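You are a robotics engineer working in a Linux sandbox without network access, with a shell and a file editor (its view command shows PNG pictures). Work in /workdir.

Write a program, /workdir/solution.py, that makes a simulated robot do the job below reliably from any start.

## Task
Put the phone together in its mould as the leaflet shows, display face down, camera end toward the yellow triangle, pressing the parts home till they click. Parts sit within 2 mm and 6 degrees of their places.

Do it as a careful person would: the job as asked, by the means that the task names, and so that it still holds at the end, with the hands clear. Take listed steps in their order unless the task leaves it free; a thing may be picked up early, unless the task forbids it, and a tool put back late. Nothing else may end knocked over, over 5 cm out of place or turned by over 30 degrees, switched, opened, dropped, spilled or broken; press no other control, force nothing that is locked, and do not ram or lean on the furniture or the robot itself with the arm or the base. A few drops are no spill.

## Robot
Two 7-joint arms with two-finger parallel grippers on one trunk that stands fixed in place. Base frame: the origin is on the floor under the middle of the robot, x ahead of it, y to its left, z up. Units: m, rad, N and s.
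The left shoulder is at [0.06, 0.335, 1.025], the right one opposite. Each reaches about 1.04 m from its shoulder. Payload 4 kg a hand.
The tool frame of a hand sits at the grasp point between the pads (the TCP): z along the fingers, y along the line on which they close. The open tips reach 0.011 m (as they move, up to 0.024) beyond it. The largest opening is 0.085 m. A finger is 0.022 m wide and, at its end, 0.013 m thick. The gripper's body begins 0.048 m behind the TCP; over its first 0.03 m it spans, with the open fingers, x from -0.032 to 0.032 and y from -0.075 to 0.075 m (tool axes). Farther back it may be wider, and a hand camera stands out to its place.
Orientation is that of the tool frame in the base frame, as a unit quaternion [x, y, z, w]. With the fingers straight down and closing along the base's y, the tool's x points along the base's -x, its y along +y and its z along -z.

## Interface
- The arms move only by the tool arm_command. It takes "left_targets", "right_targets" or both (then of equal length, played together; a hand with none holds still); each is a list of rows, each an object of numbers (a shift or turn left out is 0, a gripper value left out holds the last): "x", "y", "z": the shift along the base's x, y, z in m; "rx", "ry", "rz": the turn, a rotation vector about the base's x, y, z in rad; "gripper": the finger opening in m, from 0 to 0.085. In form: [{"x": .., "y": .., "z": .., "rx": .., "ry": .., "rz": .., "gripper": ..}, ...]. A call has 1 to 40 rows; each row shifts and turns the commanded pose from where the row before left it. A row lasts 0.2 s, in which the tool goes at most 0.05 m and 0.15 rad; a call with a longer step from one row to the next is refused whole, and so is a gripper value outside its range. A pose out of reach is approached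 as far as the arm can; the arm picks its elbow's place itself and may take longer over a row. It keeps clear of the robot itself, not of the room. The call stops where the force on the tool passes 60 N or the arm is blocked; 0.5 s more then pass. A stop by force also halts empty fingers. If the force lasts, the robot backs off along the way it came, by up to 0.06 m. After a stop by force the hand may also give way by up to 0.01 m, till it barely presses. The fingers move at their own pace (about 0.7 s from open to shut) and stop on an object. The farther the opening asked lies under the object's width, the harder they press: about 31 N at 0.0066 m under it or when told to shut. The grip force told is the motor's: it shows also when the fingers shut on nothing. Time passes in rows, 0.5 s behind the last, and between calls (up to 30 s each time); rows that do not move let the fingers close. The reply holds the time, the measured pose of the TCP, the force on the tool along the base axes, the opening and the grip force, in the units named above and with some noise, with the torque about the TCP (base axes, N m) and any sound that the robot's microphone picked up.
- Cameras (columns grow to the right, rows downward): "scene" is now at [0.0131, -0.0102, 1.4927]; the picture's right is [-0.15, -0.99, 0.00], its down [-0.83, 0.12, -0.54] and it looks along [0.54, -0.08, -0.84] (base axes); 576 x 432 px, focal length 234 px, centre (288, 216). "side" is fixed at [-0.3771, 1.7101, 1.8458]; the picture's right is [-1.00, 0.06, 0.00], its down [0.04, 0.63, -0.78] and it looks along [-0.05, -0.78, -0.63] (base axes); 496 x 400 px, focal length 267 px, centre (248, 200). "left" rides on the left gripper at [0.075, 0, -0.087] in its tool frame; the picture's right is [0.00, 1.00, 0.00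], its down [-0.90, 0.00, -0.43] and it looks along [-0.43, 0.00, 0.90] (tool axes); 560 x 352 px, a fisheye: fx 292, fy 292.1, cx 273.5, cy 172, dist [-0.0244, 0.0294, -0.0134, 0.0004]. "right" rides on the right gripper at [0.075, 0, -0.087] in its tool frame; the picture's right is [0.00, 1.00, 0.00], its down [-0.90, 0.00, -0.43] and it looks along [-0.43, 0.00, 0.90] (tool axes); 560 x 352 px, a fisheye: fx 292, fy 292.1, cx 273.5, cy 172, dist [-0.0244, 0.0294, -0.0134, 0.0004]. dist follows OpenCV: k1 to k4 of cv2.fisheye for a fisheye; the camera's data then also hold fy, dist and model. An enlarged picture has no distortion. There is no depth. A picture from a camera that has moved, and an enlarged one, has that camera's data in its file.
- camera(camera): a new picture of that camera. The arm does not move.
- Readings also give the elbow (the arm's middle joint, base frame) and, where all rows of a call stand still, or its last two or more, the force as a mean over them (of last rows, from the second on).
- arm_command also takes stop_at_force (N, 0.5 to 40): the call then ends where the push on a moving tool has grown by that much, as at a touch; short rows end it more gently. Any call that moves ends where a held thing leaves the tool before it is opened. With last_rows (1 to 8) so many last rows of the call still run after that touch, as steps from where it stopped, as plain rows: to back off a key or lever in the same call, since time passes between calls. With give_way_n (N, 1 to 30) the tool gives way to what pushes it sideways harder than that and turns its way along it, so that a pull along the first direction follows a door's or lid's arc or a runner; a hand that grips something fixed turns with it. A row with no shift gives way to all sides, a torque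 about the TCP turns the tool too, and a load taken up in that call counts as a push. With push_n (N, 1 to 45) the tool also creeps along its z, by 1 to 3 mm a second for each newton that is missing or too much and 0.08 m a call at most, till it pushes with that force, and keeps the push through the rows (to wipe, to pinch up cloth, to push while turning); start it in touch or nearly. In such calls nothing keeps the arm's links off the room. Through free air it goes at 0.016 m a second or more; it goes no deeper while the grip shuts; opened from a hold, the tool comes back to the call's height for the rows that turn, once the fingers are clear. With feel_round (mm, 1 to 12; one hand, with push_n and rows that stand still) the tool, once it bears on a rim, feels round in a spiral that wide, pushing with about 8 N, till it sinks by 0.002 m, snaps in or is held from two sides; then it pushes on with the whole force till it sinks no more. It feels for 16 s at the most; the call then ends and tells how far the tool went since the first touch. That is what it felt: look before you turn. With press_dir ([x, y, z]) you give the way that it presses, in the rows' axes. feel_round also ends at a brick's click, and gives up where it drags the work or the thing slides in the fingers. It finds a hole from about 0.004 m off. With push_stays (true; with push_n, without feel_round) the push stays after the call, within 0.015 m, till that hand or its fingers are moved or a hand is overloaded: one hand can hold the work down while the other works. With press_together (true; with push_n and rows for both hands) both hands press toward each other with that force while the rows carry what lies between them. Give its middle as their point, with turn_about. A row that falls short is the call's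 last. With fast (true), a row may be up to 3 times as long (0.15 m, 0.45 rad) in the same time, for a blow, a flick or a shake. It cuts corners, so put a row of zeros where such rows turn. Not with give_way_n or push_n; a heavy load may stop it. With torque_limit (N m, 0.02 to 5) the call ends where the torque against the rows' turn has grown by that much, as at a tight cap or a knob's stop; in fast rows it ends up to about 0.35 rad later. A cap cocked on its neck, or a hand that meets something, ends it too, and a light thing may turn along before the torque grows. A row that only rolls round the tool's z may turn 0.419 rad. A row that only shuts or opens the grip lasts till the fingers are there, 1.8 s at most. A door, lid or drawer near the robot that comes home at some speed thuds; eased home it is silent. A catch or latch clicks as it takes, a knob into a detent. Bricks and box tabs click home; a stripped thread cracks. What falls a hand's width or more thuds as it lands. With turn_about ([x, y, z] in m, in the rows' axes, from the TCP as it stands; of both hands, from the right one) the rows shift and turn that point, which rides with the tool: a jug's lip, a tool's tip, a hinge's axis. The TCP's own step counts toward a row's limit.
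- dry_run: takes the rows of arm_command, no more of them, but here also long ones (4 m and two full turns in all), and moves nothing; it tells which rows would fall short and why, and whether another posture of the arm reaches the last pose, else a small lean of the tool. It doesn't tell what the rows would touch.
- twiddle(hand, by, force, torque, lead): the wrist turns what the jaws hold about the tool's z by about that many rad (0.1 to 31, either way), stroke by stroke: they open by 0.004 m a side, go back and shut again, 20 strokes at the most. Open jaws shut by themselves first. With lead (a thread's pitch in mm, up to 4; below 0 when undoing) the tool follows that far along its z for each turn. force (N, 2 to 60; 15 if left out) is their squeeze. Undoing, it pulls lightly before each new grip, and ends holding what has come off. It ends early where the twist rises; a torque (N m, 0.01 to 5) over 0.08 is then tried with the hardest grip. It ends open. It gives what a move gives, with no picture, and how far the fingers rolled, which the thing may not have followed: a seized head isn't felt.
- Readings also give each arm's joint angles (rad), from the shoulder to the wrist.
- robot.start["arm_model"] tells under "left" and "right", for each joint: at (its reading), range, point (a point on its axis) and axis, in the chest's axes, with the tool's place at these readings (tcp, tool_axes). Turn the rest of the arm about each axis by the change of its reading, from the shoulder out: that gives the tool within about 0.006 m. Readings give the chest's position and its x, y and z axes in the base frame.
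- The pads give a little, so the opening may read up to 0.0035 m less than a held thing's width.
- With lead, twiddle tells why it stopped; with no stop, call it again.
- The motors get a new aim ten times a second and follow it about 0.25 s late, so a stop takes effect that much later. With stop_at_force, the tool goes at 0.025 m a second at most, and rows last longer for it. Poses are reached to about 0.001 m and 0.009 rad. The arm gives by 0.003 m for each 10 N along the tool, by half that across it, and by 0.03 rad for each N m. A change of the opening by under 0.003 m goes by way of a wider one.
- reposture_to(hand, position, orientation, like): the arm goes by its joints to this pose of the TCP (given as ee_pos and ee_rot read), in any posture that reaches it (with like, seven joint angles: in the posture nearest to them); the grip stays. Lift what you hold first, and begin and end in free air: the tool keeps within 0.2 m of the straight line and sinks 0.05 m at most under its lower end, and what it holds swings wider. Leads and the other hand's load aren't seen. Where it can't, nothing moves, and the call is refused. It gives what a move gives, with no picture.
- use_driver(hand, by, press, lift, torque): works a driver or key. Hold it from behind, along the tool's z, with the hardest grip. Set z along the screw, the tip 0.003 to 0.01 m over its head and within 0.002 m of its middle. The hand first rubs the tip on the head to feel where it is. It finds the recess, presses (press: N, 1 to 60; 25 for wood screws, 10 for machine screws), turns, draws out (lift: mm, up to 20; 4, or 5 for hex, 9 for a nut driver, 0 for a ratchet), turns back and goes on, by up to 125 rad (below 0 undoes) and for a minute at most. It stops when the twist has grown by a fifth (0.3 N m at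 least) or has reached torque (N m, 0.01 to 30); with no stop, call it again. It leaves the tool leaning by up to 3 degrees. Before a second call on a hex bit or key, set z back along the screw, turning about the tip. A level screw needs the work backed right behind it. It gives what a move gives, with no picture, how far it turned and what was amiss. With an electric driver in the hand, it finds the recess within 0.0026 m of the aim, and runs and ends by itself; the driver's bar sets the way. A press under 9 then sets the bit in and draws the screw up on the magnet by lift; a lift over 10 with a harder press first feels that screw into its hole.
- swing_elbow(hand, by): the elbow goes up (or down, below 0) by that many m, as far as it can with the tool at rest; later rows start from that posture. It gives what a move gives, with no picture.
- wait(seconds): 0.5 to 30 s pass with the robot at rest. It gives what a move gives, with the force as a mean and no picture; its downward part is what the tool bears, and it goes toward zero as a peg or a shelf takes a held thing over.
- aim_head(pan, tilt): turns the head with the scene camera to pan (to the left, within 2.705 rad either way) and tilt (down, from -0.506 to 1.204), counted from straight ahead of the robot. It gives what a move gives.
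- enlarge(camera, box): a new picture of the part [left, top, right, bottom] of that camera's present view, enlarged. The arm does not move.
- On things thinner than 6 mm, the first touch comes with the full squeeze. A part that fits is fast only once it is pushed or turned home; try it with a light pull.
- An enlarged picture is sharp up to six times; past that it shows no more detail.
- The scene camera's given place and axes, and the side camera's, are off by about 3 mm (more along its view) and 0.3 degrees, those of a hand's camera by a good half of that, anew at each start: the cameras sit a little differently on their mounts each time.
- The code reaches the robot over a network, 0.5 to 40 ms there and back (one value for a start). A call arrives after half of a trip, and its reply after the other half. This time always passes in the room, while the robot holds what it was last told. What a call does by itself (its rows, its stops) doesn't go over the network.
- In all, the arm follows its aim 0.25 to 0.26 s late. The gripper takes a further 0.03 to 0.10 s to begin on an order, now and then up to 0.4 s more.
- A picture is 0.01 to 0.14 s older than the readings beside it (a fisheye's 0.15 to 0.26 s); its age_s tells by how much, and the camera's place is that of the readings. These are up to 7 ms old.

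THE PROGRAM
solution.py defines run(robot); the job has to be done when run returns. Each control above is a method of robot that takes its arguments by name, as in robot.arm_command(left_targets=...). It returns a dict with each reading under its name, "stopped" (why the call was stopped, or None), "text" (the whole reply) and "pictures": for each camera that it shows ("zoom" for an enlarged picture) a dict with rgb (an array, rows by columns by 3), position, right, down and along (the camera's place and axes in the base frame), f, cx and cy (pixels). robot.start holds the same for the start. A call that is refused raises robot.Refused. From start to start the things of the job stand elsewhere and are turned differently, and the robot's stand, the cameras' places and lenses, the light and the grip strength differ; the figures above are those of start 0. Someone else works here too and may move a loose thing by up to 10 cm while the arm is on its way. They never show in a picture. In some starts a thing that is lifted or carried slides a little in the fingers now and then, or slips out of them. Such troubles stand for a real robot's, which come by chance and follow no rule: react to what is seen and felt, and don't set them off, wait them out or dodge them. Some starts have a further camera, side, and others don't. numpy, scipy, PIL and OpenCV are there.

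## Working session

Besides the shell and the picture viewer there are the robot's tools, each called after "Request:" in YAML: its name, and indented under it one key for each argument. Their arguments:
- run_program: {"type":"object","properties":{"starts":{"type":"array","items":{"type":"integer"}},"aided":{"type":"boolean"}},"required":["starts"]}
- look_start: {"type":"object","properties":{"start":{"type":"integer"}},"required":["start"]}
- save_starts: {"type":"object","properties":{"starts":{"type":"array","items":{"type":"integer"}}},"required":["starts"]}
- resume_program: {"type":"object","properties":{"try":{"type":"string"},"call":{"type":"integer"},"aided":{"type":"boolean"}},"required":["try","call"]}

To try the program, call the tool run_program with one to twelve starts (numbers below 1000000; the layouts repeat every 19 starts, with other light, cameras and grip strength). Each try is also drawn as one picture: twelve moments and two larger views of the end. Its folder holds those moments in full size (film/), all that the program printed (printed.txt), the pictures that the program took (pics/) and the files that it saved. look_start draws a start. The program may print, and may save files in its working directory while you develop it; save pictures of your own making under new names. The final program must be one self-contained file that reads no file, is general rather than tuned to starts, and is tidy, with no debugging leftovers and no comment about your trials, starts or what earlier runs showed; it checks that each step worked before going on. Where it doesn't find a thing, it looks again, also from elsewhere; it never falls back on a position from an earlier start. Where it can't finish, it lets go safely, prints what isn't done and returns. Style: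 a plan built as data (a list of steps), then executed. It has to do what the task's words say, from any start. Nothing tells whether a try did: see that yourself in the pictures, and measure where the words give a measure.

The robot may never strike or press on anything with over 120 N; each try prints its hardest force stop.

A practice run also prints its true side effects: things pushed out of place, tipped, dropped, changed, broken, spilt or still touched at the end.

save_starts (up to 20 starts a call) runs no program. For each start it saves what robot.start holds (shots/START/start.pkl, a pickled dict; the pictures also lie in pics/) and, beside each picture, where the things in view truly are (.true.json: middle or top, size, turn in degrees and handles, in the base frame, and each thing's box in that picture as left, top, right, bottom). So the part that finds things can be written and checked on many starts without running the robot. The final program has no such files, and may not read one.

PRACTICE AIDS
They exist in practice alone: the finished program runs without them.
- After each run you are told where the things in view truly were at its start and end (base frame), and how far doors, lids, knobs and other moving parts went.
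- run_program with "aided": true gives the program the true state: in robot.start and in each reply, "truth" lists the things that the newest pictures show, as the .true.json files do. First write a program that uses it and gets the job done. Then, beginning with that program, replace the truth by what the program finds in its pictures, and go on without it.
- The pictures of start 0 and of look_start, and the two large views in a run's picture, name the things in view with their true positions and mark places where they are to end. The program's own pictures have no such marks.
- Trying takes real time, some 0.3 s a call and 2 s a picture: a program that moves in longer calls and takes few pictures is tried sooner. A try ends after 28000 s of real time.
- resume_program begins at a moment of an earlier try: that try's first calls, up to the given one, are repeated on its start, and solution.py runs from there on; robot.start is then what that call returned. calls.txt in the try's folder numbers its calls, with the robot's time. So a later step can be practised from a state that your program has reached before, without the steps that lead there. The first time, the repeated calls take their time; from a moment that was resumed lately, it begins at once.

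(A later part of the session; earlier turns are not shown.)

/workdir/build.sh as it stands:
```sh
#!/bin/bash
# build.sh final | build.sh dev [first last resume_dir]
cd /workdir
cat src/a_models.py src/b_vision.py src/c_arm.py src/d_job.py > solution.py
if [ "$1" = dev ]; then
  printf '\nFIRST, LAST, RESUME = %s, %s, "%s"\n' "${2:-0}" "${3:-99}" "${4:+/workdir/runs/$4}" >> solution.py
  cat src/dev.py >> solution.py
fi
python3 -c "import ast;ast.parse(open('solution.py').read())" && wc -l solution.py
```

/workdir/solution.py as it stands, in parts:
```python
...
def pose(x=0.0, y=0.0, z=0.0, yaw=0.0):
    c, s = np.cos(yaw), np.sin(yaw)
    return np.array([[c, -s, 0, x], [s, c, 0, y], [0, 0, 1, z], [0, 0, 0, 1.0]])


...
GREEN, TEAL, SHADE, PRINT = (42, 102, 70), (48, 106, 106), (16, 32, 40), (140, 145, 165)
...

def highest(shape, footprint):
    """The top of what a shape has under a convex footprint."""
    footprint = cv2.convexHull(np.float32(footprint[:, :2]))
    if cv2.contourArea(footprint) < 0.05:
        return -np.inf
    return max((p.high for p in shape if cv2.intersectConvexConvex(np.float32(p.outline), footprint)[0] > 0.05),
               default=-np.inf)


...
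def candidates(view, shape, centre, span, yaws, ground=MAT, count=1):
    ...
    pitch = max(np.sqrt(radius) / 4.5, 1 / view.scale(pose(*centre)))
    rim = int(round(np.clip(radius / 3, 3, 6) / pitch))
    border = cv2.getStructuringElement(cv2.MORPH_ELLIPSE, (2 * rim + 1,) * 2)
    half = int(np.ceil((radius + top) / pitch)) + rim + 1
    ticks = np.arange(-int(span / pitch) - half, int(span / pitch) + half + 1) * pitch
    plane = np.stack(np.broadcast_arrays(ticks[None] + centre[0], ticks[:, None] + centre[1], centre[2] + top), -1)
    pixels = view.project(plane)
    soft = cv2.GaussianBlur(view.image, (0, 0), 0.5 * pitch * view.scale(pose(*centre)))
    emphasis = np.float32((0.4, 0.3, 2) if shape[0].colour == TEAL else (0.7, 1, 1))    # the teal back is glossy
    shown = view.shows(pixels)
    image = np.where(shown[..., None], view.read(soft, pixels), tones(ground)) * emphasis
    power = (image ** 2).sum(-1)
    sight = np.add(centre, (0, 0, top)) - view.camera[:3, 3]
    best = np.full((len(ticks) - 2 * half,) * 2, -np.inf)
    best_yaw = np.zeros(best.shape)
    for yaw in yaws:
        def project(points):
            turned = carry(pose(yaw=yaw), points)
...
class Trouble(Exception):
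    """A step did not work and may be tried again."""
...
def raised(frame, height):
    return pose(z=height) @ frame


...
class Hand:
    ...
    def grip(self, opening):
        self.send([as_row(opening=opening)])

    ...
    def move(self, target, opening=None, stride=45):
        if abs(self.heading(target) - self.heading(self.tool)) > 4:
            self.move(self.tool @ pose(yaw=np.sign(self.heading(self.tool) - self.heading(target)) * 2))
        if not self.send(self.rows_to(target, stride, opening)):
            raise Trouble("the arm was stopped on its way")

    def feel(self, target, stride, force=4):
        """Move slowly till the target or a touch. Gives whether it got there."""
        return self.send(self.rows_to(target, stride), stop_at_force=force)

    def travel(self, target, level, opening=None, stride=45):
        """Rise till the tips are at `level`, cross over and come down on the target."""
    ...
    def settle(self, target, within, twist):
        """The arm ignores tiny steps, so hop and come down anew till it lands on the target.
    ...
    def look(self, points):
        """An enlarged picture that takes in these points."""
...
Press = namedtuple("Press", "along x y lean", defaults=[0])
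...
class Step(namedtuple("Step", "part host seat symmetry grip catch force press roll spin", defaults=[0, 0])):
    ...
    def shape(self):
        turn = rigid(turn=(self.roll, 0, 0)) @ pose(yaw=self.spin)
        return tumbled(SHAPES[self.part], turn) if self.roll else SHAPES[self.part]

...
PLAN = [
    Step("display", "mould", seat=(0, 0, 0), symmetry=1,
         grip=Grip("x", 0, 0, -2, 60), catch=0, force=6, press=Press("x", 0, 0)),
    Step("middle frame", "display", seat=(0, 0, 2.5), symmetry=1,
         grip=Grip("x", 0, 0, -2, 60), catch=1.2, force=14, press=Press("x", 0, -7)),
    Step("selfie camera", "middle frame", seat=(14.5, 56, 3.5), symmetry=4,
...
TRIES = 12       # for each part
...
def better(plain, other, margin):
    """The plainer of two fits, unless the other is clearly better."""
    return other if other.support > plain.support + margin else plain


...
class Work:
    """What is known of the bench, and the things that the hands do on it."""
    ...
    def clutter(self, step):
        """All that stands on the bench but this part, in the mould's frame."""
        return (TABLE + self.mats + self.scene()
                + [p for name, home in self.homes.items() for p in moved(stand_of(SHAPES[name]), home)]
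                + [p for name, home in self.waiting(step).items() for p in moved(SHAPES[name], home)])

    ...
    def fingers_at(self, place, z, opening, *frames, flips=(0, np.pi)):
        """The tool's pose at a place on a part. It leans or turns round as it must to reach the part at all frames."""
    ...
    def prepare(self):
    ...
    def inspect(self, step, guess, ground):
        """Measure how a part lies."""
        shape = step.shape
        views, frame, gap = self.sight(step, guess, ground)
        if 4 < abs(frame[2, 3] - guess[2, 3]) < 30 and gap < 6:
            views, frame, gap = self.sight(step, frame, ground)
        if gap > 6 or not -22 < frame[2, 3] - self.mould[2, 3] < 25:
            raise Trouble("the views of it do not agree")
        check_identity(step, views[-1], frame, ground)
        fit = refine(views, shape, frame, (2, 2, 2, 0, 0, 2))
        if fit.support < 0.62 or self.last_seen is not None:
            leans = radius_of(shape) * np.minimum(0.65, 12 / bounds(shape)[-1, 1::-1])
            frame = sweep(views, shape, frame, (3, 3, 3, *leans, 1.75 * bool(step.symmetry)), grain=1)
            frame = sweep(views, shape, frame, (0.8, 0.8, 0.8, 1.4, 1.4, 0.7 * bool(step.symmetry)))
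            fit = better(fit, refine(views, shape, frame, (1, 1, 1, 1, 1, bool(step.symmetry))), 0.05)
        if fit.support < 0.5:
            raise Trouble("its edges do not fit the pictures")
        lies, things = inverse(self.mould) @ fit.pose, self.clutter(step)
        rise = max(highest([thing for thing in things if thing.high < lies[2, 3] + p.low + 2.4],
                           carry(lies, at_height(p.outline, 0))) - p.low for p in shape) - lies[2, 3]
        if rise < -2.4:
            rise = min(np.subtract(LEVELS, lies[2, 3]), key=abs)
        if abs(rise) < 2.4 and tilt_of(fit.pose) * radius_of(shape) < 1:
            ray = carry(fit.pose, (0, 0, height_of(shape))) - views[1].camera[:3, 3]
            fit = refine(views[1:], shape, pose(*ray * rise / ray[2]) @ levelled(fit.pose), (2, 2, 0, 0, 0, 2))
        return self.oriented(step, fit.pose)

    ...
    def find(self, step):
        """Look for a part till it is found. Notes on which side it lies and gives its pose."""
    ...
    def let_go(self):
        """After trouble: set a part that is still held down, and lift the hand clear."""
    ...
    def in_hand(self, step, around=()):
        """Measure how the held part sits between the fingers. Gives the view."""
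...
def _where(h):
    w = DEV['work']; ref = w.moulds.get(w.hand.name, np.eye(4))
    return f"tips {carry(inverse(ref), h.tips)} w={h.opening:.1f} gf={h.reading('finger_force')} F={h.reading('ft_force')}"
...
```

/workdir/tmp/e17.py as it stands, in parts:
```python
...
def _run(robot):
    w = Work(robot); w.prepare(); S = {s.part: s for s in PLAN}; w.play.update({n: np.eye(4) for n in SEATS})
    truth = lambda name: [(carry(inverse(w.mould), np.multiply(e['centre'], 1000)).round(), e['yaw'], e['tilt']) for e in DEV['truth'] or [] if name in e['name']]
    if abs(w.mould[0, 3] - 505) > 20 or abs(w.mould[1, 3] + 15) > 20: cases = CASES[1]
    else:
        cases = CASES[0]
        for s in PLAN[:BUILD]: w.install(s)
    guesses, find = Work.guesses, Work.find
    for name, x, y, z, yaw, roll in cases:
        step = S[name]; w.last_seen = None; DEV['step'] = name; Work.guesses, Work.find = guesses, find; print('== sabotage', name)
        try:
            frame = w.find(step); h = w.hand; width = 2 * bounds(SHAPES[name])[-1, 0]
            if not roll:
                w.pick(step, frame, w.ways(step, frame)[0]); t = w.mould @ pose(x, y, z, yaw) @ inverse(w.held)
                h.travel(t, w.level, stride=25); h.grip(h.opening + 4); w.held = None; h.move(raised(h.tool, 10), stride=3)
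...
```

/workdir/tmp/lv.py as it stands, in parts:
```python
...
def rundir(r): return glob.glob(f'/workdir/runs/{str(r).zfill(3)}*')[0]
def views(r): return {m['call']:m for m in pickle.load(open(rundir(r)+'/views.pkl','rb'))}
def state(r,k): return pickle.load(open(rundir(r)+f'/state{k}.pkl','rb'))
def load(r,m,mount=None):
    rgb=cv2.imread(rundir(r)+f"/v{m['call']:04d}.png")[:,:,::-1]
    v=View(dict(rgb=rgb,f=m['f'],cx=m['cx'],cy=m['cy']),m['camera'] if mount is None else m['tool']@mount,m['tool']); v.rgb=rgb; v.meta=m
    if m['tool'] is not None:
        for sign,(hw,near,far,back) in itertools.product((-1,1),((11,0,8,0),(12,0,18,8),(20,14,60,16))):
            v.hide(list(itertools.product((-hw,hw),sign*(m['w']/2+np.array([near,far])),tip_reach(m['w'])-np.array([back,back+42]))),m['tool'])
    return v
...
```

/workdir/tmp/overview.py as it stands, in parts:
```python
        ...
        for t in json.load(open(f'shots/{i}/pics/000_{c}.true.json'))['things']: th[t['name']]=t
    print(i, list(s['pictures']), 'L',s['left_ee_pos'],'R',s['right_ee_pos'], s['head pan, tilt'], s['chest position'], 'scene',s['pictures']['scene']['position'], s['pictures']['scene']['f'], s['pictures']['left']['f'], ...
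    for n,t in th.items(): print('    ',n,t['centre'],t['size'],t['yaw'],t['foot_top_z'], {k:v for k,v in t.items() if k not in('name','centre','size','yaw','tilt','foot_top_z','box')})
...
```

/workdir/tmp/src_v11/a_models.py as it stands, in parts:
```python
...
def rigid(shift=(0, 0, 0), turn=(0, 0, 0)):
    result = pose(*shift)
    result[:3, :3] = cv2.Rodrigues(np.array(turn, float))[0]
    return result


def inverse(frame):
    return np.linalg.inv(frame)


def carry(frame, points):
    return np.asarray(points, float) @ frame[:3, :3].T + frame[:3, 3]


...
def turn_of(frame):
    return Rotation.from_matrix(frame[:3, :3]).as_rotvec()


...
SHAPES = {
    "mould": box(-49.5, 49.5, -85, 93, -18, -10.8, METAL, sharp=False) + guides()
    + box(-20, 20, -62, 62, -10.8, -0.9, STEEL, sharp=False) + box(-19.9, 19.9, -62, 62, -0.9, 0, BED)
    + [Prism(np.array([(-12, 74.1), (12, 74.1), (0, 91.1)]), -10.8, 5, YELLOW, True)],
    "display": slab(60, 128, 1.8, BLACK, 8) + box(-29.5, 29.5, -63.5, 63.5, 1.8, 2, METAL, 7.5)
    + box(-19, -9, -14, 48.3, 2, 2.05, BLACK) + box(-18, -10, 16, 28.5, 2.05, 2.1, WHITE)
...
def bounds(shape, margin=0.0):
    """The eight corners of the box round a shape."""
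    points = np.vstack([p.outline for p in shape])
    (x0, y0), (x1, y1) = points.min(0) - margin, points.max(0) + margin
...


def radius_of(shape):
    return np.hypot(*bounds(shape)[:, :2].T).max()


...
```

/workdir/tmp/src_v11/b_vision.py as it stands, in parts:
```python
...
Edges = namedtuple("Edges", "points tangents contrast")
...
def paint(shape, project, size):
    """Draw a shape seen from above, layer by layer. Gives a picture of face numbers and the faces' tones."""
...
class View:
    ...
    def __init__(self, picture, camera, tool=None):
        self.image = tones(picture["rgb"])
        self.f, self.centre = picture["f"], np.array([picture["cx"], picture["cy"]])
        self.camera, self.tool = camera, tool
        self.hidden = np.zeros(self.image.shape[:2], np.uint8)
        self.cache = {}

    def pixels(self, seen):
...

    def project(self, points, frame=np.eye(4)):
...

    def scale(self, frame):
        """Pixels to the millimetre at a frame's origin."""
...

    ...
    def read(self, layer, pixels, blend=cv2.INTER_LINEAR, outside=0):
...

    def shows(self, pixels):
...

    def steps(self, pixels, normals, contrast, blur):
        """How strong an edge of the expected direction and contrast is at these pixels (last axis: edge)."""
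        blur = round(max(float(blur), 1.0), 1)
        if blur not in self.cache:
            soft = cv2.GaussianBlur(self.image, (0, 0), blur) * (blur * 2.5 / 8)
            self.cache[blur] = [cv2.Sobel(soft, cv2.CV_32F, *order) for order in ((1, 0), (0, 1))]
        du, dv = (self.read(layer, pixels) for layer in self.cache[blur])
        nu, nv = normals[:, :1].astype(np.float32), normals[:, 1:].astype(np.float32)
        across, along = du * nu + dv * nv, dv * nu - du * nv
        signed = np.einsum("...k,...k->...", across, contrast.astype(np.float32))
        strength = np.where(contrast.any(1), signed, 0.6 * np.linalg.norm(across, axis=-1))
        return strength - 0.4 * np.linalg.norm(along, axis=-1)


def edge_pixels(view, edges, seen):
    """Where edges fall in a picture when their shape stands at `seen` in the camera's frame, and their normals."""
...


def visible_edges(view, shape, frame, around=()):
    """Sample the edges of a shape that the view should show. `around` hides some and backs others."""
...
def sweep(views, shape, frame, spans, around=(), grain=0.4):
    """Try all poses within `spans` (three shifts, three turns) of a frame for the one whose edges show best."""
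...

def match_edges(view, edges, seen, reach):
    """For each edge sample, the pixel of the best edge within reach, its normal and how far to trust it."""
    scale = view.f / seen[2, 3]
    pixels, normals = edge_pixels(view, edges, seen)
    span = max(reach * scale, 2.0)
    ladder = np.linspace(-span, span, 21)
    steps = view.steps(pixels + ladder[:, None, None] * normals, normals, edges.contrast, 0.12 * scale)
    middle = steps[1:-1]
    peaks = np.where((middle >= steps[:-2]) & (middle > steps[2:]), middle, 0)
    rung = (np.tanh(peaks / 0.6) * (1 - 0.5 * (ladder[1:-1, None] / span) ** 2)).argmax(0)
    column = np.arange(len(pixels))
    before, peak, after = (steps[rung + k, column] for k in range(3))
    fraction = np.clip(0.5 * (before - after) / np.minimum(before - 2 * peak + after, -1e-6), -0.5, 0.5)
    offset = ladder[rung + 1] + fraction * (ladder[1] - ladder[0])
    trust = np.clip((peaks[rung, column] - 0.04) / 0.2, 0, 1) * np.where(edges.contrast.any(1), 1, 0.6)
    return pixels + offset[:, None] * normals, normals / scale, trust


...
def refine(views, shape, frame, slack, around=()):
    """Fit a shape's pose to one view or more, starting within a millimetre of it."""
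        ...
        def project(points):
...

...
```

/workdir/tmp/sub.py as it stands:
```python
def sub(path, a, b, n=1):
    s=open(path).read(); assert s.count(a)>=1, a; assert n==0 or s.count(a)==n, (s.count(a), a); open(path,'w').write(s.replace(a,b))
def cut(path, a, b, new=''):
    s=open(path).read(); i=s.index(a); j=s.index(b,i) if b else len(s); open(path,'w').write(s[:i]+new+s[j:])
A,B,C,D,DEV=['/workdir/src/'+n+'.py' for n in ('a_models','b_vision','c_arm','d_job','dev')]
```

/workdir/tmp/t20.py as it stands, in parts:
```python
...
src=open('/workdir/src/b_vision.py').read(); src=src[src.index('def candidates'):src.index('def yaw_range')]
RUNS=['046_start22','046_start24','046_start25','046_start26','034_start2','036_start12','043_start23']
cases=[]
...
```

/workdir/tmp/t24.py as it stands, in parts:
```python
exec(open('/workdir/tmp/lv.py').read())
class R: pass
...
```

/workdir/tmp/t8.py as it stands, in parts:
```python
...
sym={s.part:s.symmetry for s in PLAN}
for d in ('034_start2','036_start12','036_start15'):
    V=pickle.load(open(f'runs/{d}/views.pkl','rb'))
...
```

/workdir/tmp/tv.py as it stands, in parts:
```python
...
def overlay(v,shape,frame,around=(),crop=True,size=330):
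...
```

View /workdir/tmp/m.png

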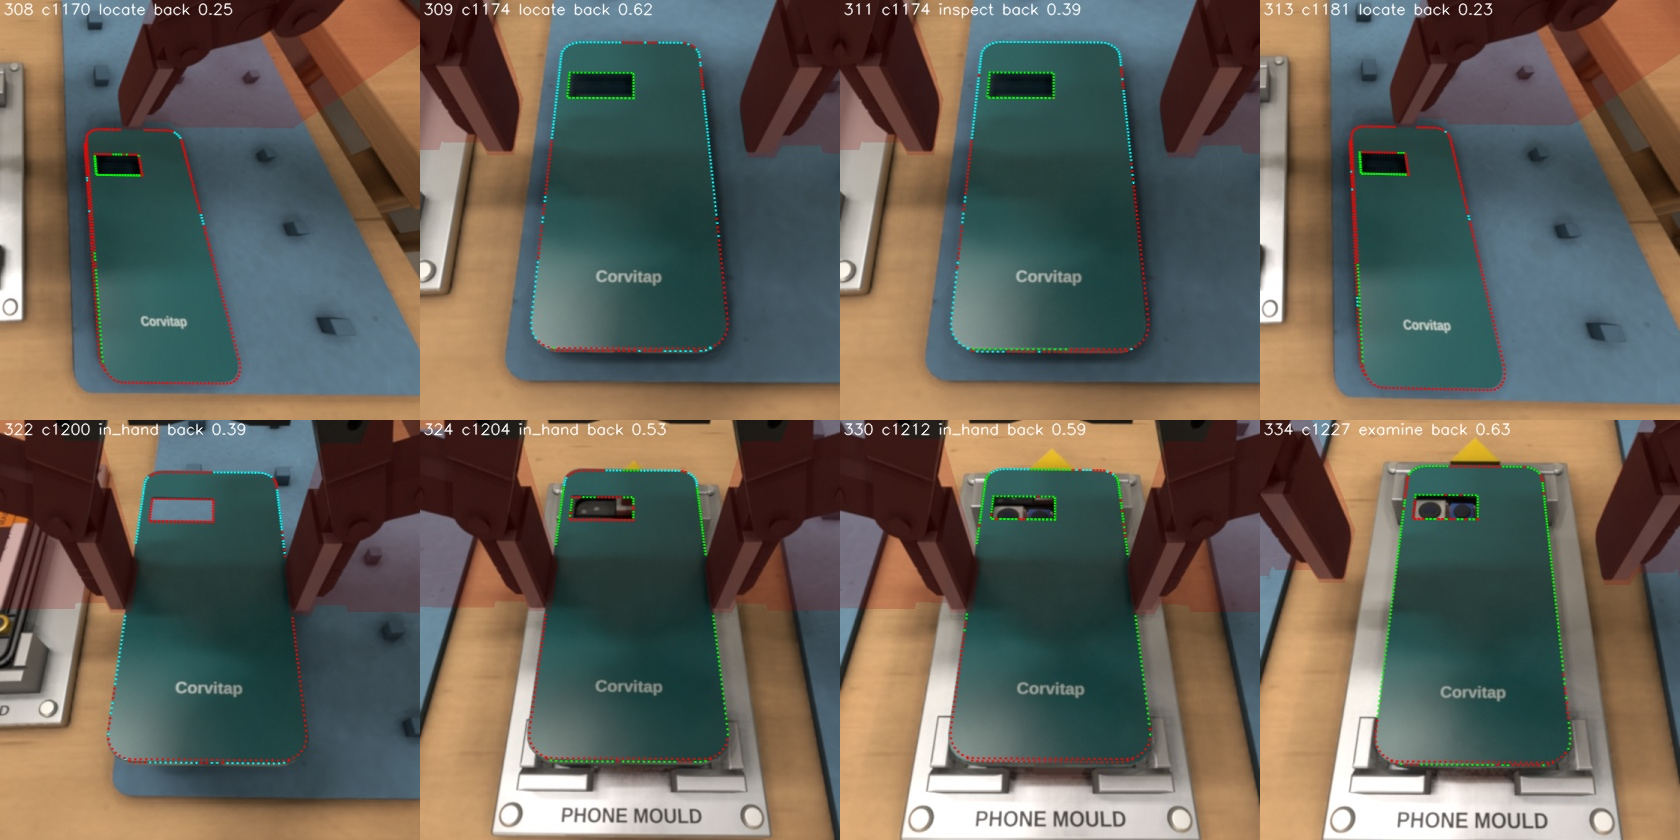

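```bash
cd /workdir; cat > tmp/p53.py <<'EOF'
import sys; sys.path.insert(0, '/workdir/tmp')
from sub import *
sub(B, '''def match_edges(view, edges, seen, reach):''', '''def top_samples(shape, blur):
    """Points spread over the top of a shape, with its tones there as a blurred picture shows them."""
    pitch = radius_of(shape) / 60
    faces, colours = paint(shape, lambda points: points[:, :2] / pitch + 64, (129, 129))
    inside = cv2.erode(np.uint8(faces > 0), np.ones((1 + 2 * int(blur / pitch),) * 2))
    rows, columns = 4 * np.argwhere(inside[::4, ::4]).T
    soft, share = (cv2.GaussianBlur(np.float32(layer), (0, 0), blur / pitch)[rows, columns]
                   for layer in (colours[faces] * (faces > 0)[..., None], faces > 0))
    heights = np.array([p.high for p in shape])[(faces[rows, columns] - 1) // 2]
    return np.column_stack([(columns - 64) * pitch, (rows - 64) * pitch, heights]), soft / share[:, None]


def hunt(views, shape, frame, spans):
    """Breed poses within about `spans` (three shifts, three angles) of a frame, to match colours and edges best."""
    random, radius = np.random.default_rng(0), radius_of(shape)
    levers = np.append((1, 1, 0.6), np.append(0.6 * bounds(shape)[-1, 1::-1], radius))
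    tries, best = random.uniform(-1, 1, (4000, 6)) * spans, frame
    for grain in np.geomspace(np.sqrt(radius) / 2.2, 0.5, 12):
        turns, scores = Rotation.from_rotvec(tries[:, 3:]).as_matrix(), 0
        points, expected = top_samples(shape, 0.6 * grain)
        for view in views:
            start, edges = inverse(view.camera) @ frame, visible_edges(view, shape, best)
            edges = Edges(*(column[::1 + len(edges.points) // 160] for column in edges))
            tops, rims = (view.pixels(carry(start, samples @ turns.transpose(0, 2, 1) + tries[:, None, :3]))
                          for samples in (points, edges.points))
            soft = cv2.GaussianBlur(view.image, (0, 0), 0.6 * grain * view.scale(frame))
            cast = np.median(view.read(soft, view.project(points, best)) - expected, axis=0)
            misfit = ((view.read(soft, tops) - expected - cast) ** 2).sum(-1)
            scores = scores + np.where(view.shows(tops), 1 / (1 + misfit / 0.06), 0.5).mean(1)
            if len(edges.points) >= 12:
                normals = edge_pixels(view, edges, inverse(view.camera) @ best)[1]
                steps = view.steps(rims, normals, edges.contrast, 0.6 * grain * view.scale(frame))
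                scores = scores + np.tanh(steps / 0.3).clip(-0.3).mean(1)
        elite = tries[np.argsort(-scores)[:40]]
        best = frame @ rigid(elite[0, :3], elite[0, 3:])
        mother, father, other = elite[random.integers(40, size=(3, 600))]
        tries = np.vstack([elite, mother + 0.5 * (father - other) + random.normal(0, 0.3 * grain, (600, 6)) / levers])
    return best


def match_edges(view, edges, seen, reach):''')
EOF
python3 tmp/p53.py; cat > tmp/t25.py <<'EOF'
exec(open('/workdir/tmp/lv.py').read())
CASES={'051_start37':[806,824,850,868,909,923,937,972,986,1000],'051_start35':[223,251,321,349],'036_start15':[181,979],'043_start23':[491,712,1853,2269],'048_start0':[225],'048_start2':[982],'050_start0':[253],'050_start2':[575,608,723],'051_start36':[1174,1185]}
only=sys.argv[1:]; ims=[]
for run,calls in CASES.items():
    V=views(run); order=sorted(V); M=state(run,1)['moulds'] if glob.glob(rundir(run)+'/state1.pkl') else state(run,0)['moulds']
    for c in calls:
        if only and str(c) not in only: continue
        m=V[c]; fs=[f for f in m['fits'] if f[0]=='inspect']; name,frame=fs[0][1],fs[0][2]; shape=SHAPES[name]
        vs=[load(run,V[order[order.index(c)-1]]),load(run,m)]; t=time.time(); r=radius_of(shape)
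        leans=np.minimum(0.8,20/bounds(shape)[-1,1::-1]); sh=min(r/5,7)
        f=hunt(vs,shape,frame,(sh,sh,sh+2,*leans,0.35)); t1=time.time()-t
        f2=sweep(vs,shape,f,(0.8,0.8,0.8,1.4,1.4,0.7)); fit=refine(vs,shape,f2,(1,1,1,1,1,1)); f0=refine(vs,shape,f,(1,1,1,1,1,1)); d=inverse(M[m['hand']])@fit.pose
        print(run,c,name,f'old {max(x[4] for x in fs):.2f} new {fit.support:.2f} nosweep {f0.support:.2f}',d[:3,3],np.degrees(turn_of(d)).round(1),f'{t1:.1f}s {time.time()-t:.1f}s',flush=True)
        ims+=[(v,shape,fit.pose) for v in vs]
if only:
    out=[cv2.resize(overlay(v,s,f),(400,400)) for v,s,f in ims]
    while len(out)%4: out.append(out[0]*0)
    cv2.imwrite('/workdir/tmp/m.png',np.vstack([np.hstack(out[i:i+4]) for i in range(0,len(out),4)]))
EOF
python3 tmp/t25.py; sed -n '/def overlay/,/ALIAS/p' tmp/tv.py
```

```text
051_start37 806 battery old 0.30 new 0.77 nosweep 0.77 [-44.24  -6.1   -0.42] [  6.4 -20.9 -33.4] 1.8s 2.0s
051_start37 824 battery old 0.28 new 0.84 nosweep 0.84 [-44.25  -6.4   -0.04] [  7.2 -21.5 -33.6] 1.6s 1.9s
051_start37 850 battery old 0.29 new 0.84 nosweep 0.84 [-44.23  -6.29  -0.3 ] [  7.1 -21.4 -33.5] 1.8s 2.1s
051_start37 868 battery old 0.27 new 0.69 nosweep 0.77 [-43.99  -6.7   -0.  ] [  7.  -21.2 -33.5] 1.7s 2.0s
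051_start37 909 battery old 0.31 new 0.83 nosweep 0.83 [-44.21  -6.17  -0.48] [  7.1 -21.2 -33.5] 1.7s 2.0s
051_start37 923 battery old 0.15 new 0.26 nosweep 0.26 [-72.39  41.71 -34.78] [ 34.4 -40.4 -92.7] 1.6s 1.9s
051_start37 937 battery old 0.31 new 0.33 nosweep 0.33 [-190.1   149.27  -14.15] [-6.1 -6.5 80. ] 1.6s 1.9s
051_start37 972 battery old 0.27 new 0.68 nosweep 0.68 [-44.27  -6.32  -0.18] [  6.4 -20.9 -33.2] 1.6s 1.9s
051_start37 986 battery old 0.40 new 0.39 nosweep 0.39 [233.61 -97.28 -17.52] [   0.8    3.8 -175.9] 1.7s 1.9s
051_start37 1000 battery old 0.24 new 0.28 nosweep 0.29 [229.11  38.96   5.83] [-44.9  41.1 -79.6] 1.8s 2.1s
051_start35 223 middle frame old 0.70 new 0.70 nosweep 0.69 [-62.59 -18.76  -2.94] [ -0.5 -18.5  -2.5] 2.0s 2.4s
051_start35 251 middle frame old 0.66 new 0.66 nosweep 0.66 [-62.92 -18.83  -3.3 ] [ -0.5 -18.3  -2.7] 2.0s 2.4s
051_start35 321 middle frame old 0.64 new 0.64 nosweep 0.64 [-66.04 -18.14  -9.73] [-0.3 -4.7 -2.2] 2.0s 2.5s
051_start35 349 middle frame old 0.70 new 0.70 nosweep 0.70 [-66.   -18.05  -9.96] [-0.1 -4.5 -2.3] 2.0s 2.5s
036_start15 181 middle frame old 0.70 new 0.71 nosweep 0.71 [-60.   -15.96   1.08] [-2.1 -8.3 -3.6] 1.8s 2.2s
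036_start15 979 battery old 0.83 new 0.83 nosweep 0.81 [-101.33   84.29   -5.27] [-13.7   1.5   1. ] 1.4s 1.6s
043_start23 491 main board old 0.79 new 0.78 nosweep 0.78 [-55.7    4.44 -11.23] [-0.9 -3.9  0.3] 1.5s 1.8s
043_start23 712 main camera old 0.92 new 0.90 nosweep 0.90 [26.31 43.2   6.34] [-0.7  6.8  0.9] 1.3s 1.6s
def overlay(v,shape,frame,around=(),crop=True,size=330):
    im=np.ascontiguousarray(v.rgb[:,:,::-1]).copy(); e=visible_edges(v,shape,frame,around)
    im[v.hidden>0]=im[v.hidden>0]*0.7+(0,0,60)
    if len(e.points):
        seen=inverse(v.camera)@frame; px,n=edge_pixels(v,e,seen); f,nn,tr=match_edges(v,e,seen,0.4)
    else: px=f=nn=tr=np.zeros((0,2))
    b=v.project(bounds(shape),frame); c=(b.max(0)+b.min(0))/2; h=(b.max(0)-b.min(0)).max()*0.6 if crop else 280
    if not crop: c=np.array([280,280.])
    k=size/2/h; A=np.array([[-k,0,size/2+k*c[0]],[0,-k,size/2+k*c[1]]]); im=cv2.warpAffine(im,A,(size,size),flags=cv2.INTER_CUBIC)
    for p,q,n_,t,cc in zip(px,f,nn,tr,e.contrast):
        ok=abs((p-q)@n_)<0.3 and t>0.15; u=A@[*p,1]
        cv2.circle(im,(int(u[0]*16),int(u[1]*16)),10,((0,255,0) if cc.any() else (255,255,0)) if ok else (0,0,255),-1,cv2.LINE_AA,4)
    return im
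def grid(ims,n,f='/workdir/tmp/m.png'):
    ims=list(ims)
    while len(ims)%n: ims.append(ims[0]*0)
    cv2.imwrite(f,np.vstack([np.hstack(ims[i:i+n]) for i in range(0,len(ims),n)]))
ALIAS={'cleaned display':'display','small battery':'battery','phone back':'back'}bash:  5782 Killed                     python3 tmp/t25.py
```

```bash
cd /workdir; python3 - <<'EOF'
import sys; sys.path.insert(0, '/workdir/tmp')
from sub import *
sub(B, '''        if blur not in self.cache:
            soft = cv2.GaussianBlur(self.image, (0, 0), blur) * (blur * 2.5 / 8)
            self.cache[blur] = [cv2.Sobel(soft, cv2.CV_32F, *order) for order in ((1, 0), (0, 1))]
        du, dv = (self.read(layer, pixels) for layer in self.cache[blur])
''', '''        if blur != self.blur:
            soft = cv2.GaussianBlur(self.image, (0, 0), blur) * (blur * 2.5 / 8)
            self.blur, self.slopes = blur, [cv2.Sobel(soft, cv2.CV_32F, *order) for order in ((1, 0), (0, 1))]
        du, dv = (self.read(layer, pixels) for layer in self.slopes)
''')
sub(B, '        self.cache = {}\n', '        self.blur = self.slopes = None\n')
EOF
python3 tmp/t25.py 1853 2269 225 982 253 575 608 723 1174 1185
```

```text
043_start23 1853 battery old 0.72 new 0.86 nosweep 0.86 [-108.11   34.7    -6.62] [  0.4 -18.    0.2] 1.7s 1.9s
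043_start23 2269 back old 0.58 new 0.66 nosweep 0.66 [ 85.01 -30.9   -6.75] [  2.  -19.4   3.2] 1.3s 1.6s
048_start0 225 main board old 0.76 new 0.75 nosweep 0.75 [-161.18   42.87   -6.85] [ 1.1 11.5 17.5] 1.6s 2.0sTraceback (most recent call last):
  File "/workdir/tmp/t25.py", line 5, in <module>
    V=views(run); order=sorted(V); M=state(run,1)['moulds'] if glob.glob(rundir(run)+'/state1.pkl') else state(run,0)['moulds']
                                                                                                         ~~~~~^^^^^^^
  File "<string>", line 7, in state
FileNotFoundError: [Errno 2] No such file or directory: '/workdir/runs/048_start2/state0.pkl'
```

```bash
cd /workdir; sed -i "s|M=state(run,1)\['moulds'\] if .*|g=glob.glob(rundir(run)+'/state*.pkl'); M=pickle.load(open(g[0],'rb'))['moulds'] if g else dict(left=np.eye(4),right=np.eye(4))|" tmp/t25.py; rm -f tmp/m.png; python3 tmp/t25.py 806 982 253 575 608 723 1174 1185
```

```text
051_start37 806 battery old 0.30 new 0.77 nosweep 0.77 [-44.24  -6.1   -0.42] [  6.4 -20.9 -33.4] 1.6s 1.8s
048_start2 982 loudspeaker old 0.88 new 0.90 nosweep 0.90 [177.1   53.18 -10.73] [-8.4  3.4  3.7] 1.5s 1.8s
050_start0 253 main board old 0.82 new 0.82 nosweep 0.82 [-152.88   66.4    -9.17] [-1.7  9.9 13.9] 1.5s 1.8s
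050_start2 575 main board old 0.68 new 0.68 nosweep 0.67 [-150.43   24.08   -4.79] [-24.3  -5.7 -18.1] 1.6s 1.9s
050_start2 608 main board old 0.76 new 0.76 nosweep 0.76 [-149.1    24.56   -5.18] [-24.4  -4.1 -11.5] 1.6s 1.9s
050_start2 723 main board old 0.70 new 0.69 nosweep 0.69 [-149.32   24.95   -6.29] [-34.    3.1 -11.7] 1.6s 1.9s
051_start36 1174 back old 0.44 new 0.44 nosweep 0.44 [117.02 -46.35  -5.03] [ 0.5  0.3 -2.3] 1.2s 1.5s
051_start36 1185 back old 0.51 new 0.51 nosweep 0.51 [117.14 -45.92  -5.74] [ 1.   0.3 -2.3] 1.3s 1.5s
```

```bash
cd /workdir; python3 - <<'EOF'
import sys; sys.path.insert(0, '/workdir/tmp')
from sub import *
cut(D, '            leans = radius_of(shape) * np.minimum(0.65', '        lies, things = inverse(self.mould) @ fit.pose, self.clutter(step)', '''            shift, leans = np.clip(radius_of(shape) / 5, 3, 7), np.minimum(0.8, 20 / bounds(shape)[-1, 1::-1])
            frame = hunt(views, shape, frame, (shift, shift, shift + 2, *leans, 0.35))
            fit = better(fit, refine(views, shape, frame, (1, 1, 1, 1, 1, bool(step.symmetry))), 0.05)
        if fit.support < (0.33 if is_glossy(shape) else 0.5):
            raise Trouble("its edges do not fit the pictures")
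''')
sub(B, '''    emphasis = np.float32((0.4, 0.3, 2) if shape[0].colour == TEAL else (0.7, 1, 1))    # the teal back is glossy
''', '''    emphasis = np.float32((0.4, 0.3, 2) if is_glossy(shape) else (0.7, 1, 1))
''')
sub(A, '''def highest(shape, footprint):''', '''def is_glossy(shape):
    """Whether it is the teal back, which shows glare and whose edges stand out little from the mat."""
    return shape[0].colour == TEAL


def highest(shape, footprint):''')
EOF
cat > tmp/e18.py <<'EOF'

def inner(w):
    step = PLAN[1]; h = w.hands[0]
    for along, y, width, more, tip in (('x', -7, 45, 4, 0.8), ('x', -7, 45, 7, 0.8), ('y', -7.4, 60.8, 4, 0.8), ('x', 36.7, 55, 5, 0.8)):
        print('== inner', along, y, width, more); w.last_seen = None
        try:
            frame = w.find(step); o = width - 15
            t = w.fingers_at(Press(along, 0, y), tip, o, frame)
            h.travel(raised(t, 6), w.level, o - 5); h.settle(raised(t, 6), 0.6, 0.02); h.feel(raised(t, 1), 3); h.settle(t, 0.4, 0.012)
            h.grip(o + more); h.grip(o + more); base = h.tool; w.held = inverse(h.tool) @ frame
            h.move(raised(h.tool, 4), stride=2); print('T 4', _where(h)); h.move(raised(h.tool, 10), stride=5); print('T 14', _where(h))
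            v = h.look(carry(h.tool @ w.held, bounds(step.shape, 16))); print('T up', _where(h), [(e['centre'], e['tilt']) for e in DEV['truth'] if 'frame' in e['name']])
            up = h.tool; h.move(pose(0, 25, 0) @ up, stride=25); h.move(up @ rigid(turn=(0.3, 0, 0)) @ pose(z=-6), stride=25); h.move(up, stride=25)
            w.in_hand(step); print('T swung', _where(h), [(e['centre'], e['tilt']) for e in DEV['truth'] if 'frame' in e['name']])
            h.feel(raised(base, 1), 3, 2.5); h.settle(base, 0.5, 0.02); h.grip(o - 4); w.held = None; h.move(raised(h.tool, 15), stride=5)
        except Trouble as e:
            print('T', e); w.held = None; h.grip(o - 4); w.let_go()
_run17 = _run
def _run(robot):
    if robot.start['left_ee_pos'][0] == 0.5191 or abs(robot.start['left_ee_pos'][0] - 0.5191) < 0.001:
        w = Work(robot); w.prepare(); inner(w)
    else: _run17(robot)
EOF
sed -i 's/^    if abs(w.mould\[0, 3\] - 505) > 20 or abs(w.mould\[1, 3\] + 15) > 20: cases = CASES\[1\]$/    k = int(abs(w.mould[0, 3] - 505) > 20 or abs(w.mould[1, 3] + 15) > 20)/; /^    else:$/d; s/^        cases = CASES\[0\]$/    cases = CASES[k]/; s/^        for s in PLAN\[:BUILD\]: w.install(s)$/    for s in PLAN[:BUILD[k]]: w.install(s)/' tmp/e17.py; sed -n 1,12p tmp/e17.py
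./build.sh dev; cat tmp/e17.py tmp/e18.py >> solution.py; cat >> solution.py <<'EOF'
BUILD = (0, 2); TRIES = 5
CASES = [[], [('battery', x, y, 24, yaw, 0) for x, y, yaw in ((-34, 0, -0.05), (-41, 5, 0), (-49, 8, -0.1), (-44, 45, 0.1), (-58, 10, 0))]]
EOF
python3 -c "
import pickle
for k in (0,2): print(pickle.load(open(f'/workdir/shots/{k}/start.pkl','rb'))['left_ee_pos'])"; grep -n "measure_mould" runs/050_start2/log.txt | cut -c1-100
```

```text
class Done(Exception): pass
def _run(robot):
    w = Work(robot); w.prepare(); S = {s.part: s for s in PLAN}; w.play.update({n: np.eye(4) for n in SEATS})
    truth = lambda name: [(carry(inverse(w.mould), np.multiply(e['centre'], 1000)).round(), e['yaw'], e['tilt']) for e in DEV['truth'] or [] if name in e['name']]
    k = int(abs(w.mould[0, 3] - 505) > 20 or abs(w.mould[1, 3] + 15) > 20)
    cases = CASES[k]
    for s in PLAN[:BUILD[k]]: w.install(s)
    guesses, find = Work.guesses, Work.find
    for name, x, y, z, yaw, roll in cases:
        step = S[name]; w.last_seen = None; DEV['step'] = name; Work.guesses, Work.find = guesses, find; print('== sabotage', name)
        try:
1755 solution.py
[0.5191, 0.1606, 0.9939]
[0.4403, 0.1332, 1.0708]
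21:  [43] measure_mould(35): [555.01 -15.22 757.95] -90.14 mount [-0.27 -0.01 -2.94] [-2.96  3.61  1
42:  [86] measure_mould(35): [555.   -15.11 757.77] -89.92 mount [ 0.08 -1.11 -2.53] [1.39 0.28 0.1 
```

Request:
run_program:
  starts: [0,2]
  aided: true

```text
start 0: the program ran to its end; ended at 261 s after 208 calls; force stops 0; side effects: none; picture: runs/052_start0/film.png
truly, at the start (base frame, m): cleaned display middle [0.438, 0.174, 0.754], turned -89.0 degrees; earpiece middle [0.421, -0.223, 0.755], turned -89.0 degrees; selfie camera middle [0.469, -0.222, 0.755], turned -89.0 degrees; vibration motor middle [0.517, -0.221, 0.755], turned -89.0 degrees; middle frame middle [0.439, 0.084, 0.755], turned -89.0 degrees; main board middle [0.548, 0.175, 0.754], turned -89.0 degrees; board cover middle [0.549, 0.085, 0.754], turned -89.0 degrees; small battery middle [0.622, 0.176, 0.755], turned -89.0 degrees; link cable middle [0.623, 0.086, 0.755], turned -89.0 degrees; phone back middle [0.463, -0.132, 0.756], turned -89.0 degrees; charging board middle [0.583, -0.116, 0.755], turned -89.0 degrees; main camera middle [0.584, -0.174, 0.755], turned -89.0 degrees; wide camera middle [0.585, -0.232, 0.755], turned -89.0 degrees; loudspeaker middle [0.647, -0.115, 0.755], turned -89.0 degrees; port cover middle [0.648, -0.173, 0.755], turned -89.0 degrees; lens cover middle [0.649, -0.231, 0.754], turned -89.0 degrees
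truly, at the end (base frame, m): cleaned display middle [0.438, 0.174, 0.754], turned -89.0 degrees; earpiece middle [0.421, -0.223, 0.755], turned -89.0 degrees; selfie camera middle [0.469, -0.222, 0.755], turned -89.0 degrees; vibration motor middle [0.517, -0.221, 0.755], turned -89.0 degrees; middle frame middle [0.439, 0.084, 0.755], turned -89.0 degrees; main board middle [0.548, 0.175, 0.754], turned -89.0 degrees; board cover middle [0.549, 0.085, 0.754], turned -89.0 degrees; small battery middle [0.622, 0.176, 0.755], turned -89.0 degrees; link cable middle [0.623, 0.086, 0.755], turned -89.0 degrees; phone back middle [0.463, -0.132, 0.756], turned -89.0 degrees; charging board middle [0.583, -0.116, 0.755], turned -89.0 degrees; main camera middle [0.584, -0.174, 0.755], turned -89.0 degrees; wide camera middle [0.585, -0.232, 0.755], turned -89.0 degrees; loudspeaker middle [0.647, -0.115, 0.755], turned -89.0 degrees; port cover middle [0.648, -0.173, 0.755], turned -89.0 degrees; lens cover middle [0.649, -0.231, 0.754], turned -89.0 degrees
T 4 tips [-98.41 -72.95   0.42] w=34.3 gf=0.0 F=[-0.1  0.7 -0.4]
T 14 tips [-98.11 -73.45  10.22] w=34.3 gf=0.1 F=[ 1.  -0.4  0.4]
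T up tips [-98.31 -73.5    9.92] w=34.3 gf=0.0 F=[-0.7  0.2 -0.7] [([0.439, 0.083, 0.755], 0)]
T it is not between the fingers
T 4 tips [-98.86 -73.52   1.01] w=37.0 gf=0.2 F=[-0.6 -0.1  0.4]
T 14 tips [-98.16 -73.32  10.81] w=37.0 gf=0.0 F=[-0.2  0.  -0.4]
T up tips [-98.36 -73.42  10.41] w=37.0 gf=0.1 F=[ 0.8 -0.3 -0.4] [([0.439, 0.084, 0.755], 0)]
T it is not between the fingers
T 4 tips [-99.59 -73.37  -0.06] w=49.6 gf=0.0 F=[-0.4  0.1  0.4]
T 14 tips [-99.56 -73.22  10.44] w=49.6 gf=0.1 F=[ 0.8  0.6 -0.2]
T up tips [-99.89 -73.39   9.94] w=49.6 gf=0.1 F=[ 0.3 -0.7 -1. ] [([0.439, 0.084, 0.755], 0)]
T it is not between the fingers
T 4 tips [-98.59 -29.32   0.02] w=44.6 gf=0.0 F=[-0.4 -0.6  0. ]
T 14 tips [-99.79 -29.48   9.72] w=44.6 gf=0.0 F=[-0.1  0.2 -0.3]
T up tips [-99.69 -29.83   9.22] w=44.6 gf=0.0 F=[ 1.2  0.2 -0.3] [([0.439, 0.084, 0.755], 0)]
T it is not between the fingers
== inner x 36.7 55 5

start 2: the program ran to its end; ended at 787 s after 682 calls; force stops 0; side effects: none; picture: runs/052_start2/film.png
truly, at the start (base frame, m): cleaned display middle [0.508, 0.195, 0.754], turned -87.0 degrees; earpiece middle [0.473, -0.221, 0.755], turned -93.0 degrees; selfie camera middle [0.521, -0.223, 0.755], turned -93.0 degrees; middle frame middle [0.512, 0.105, 0.755], turned -87.0 degrees; main board middle [0.618, 0.2, 0.754], turned -87.0 degrees; board cover middle [0.622, 0.11, 0.754], turned -87.0 degrees; small battery middle [0.692, 0.203, 0.755], turned -87.0 degrees; link cable middle [0.696, 0.113, 0.755], turned -87.0 degrees; phone back middle [0.521, -0.133, 0.756], turned -93.0 degrees; charging board middle [0.641, -0.125, 0.755], turned -93.0 degrees; main camera middle [0.639, -0.183, 0.755], turned -93.0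 degrees; port cover middle [0.702, -0.186, 0.755], turned -93.0 degrees; lens cover middle [0.7, -0.244, 0.754], turned -93.0 degrees; spacer sleeve middle [0.465, 0.29, 0.762], turned -90.0 degrees; large parts board middle [0.588, 0.153, 0.748], turned -87.0 degrees; spacer sleeve middle [0.541, 0.29, 0.762], turned -90.0 degrees
truly, at the end (base frame, m): cleaned display middle [0.555, -0.015, 0.759], turned -90.0 degrees; earpiece middle [0.473, -0.221, 0.755], turned -93.0 degrees; selfie camera middle [0.521, -0.223, 0.755], turned -93.0 degrees; vibration motor middle [0.569, -0.225, 0.755], turned -93.0 degrees; middle frame middle [0.555, -0.015, 0.762], turned -90.0 degrees; main board middle [0.618, 0.2, 0.754], turned -87.0 degrees; board cover middle [0.622, 0.11, 0.754], turned -87.0 degrees; small battery middle [0.691, 0.203, 0.755], turned -87.0 degrees; link cable middle [0.696, 0.113, 0.755], turned -87.0 degrees; phone back middle [0.521, -0.133, 0.756], turned -93.0 degrees; charging board middle [0.641, -0.125, 0.755], turned -93.0 degrees; main camera middle [0.639, -0.183, 0.755], turned -93.0 degrees; wide camera middle [0.636, -0.241, 0.755], turned -93.0 degrees; loudspeaker middle [0.705, -0.128, 0.755], turned -93.0 degrees; port cover middle [0.702, -0.186, 0.755], turned -93.0 degrees; lens cover middle [0.7, -0.244, 0.754], turned -93.0 degrees
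truly, parts that move: press lid turns from 0 (shut) to 105 (open) degrees: -0 at the start, -0 to -0 on the way, -0 at the end
R battery OK 70 0 (15) 0 (0)
R battery OK 72 0 (13) 0 (0)
R battery OK 71 0 (15) 0 (0)
R battery OK 70 0 (12) 0 (0)
R battery OK 62 0 (3) 0 (0)
== done battery calls 62 real 102s
```

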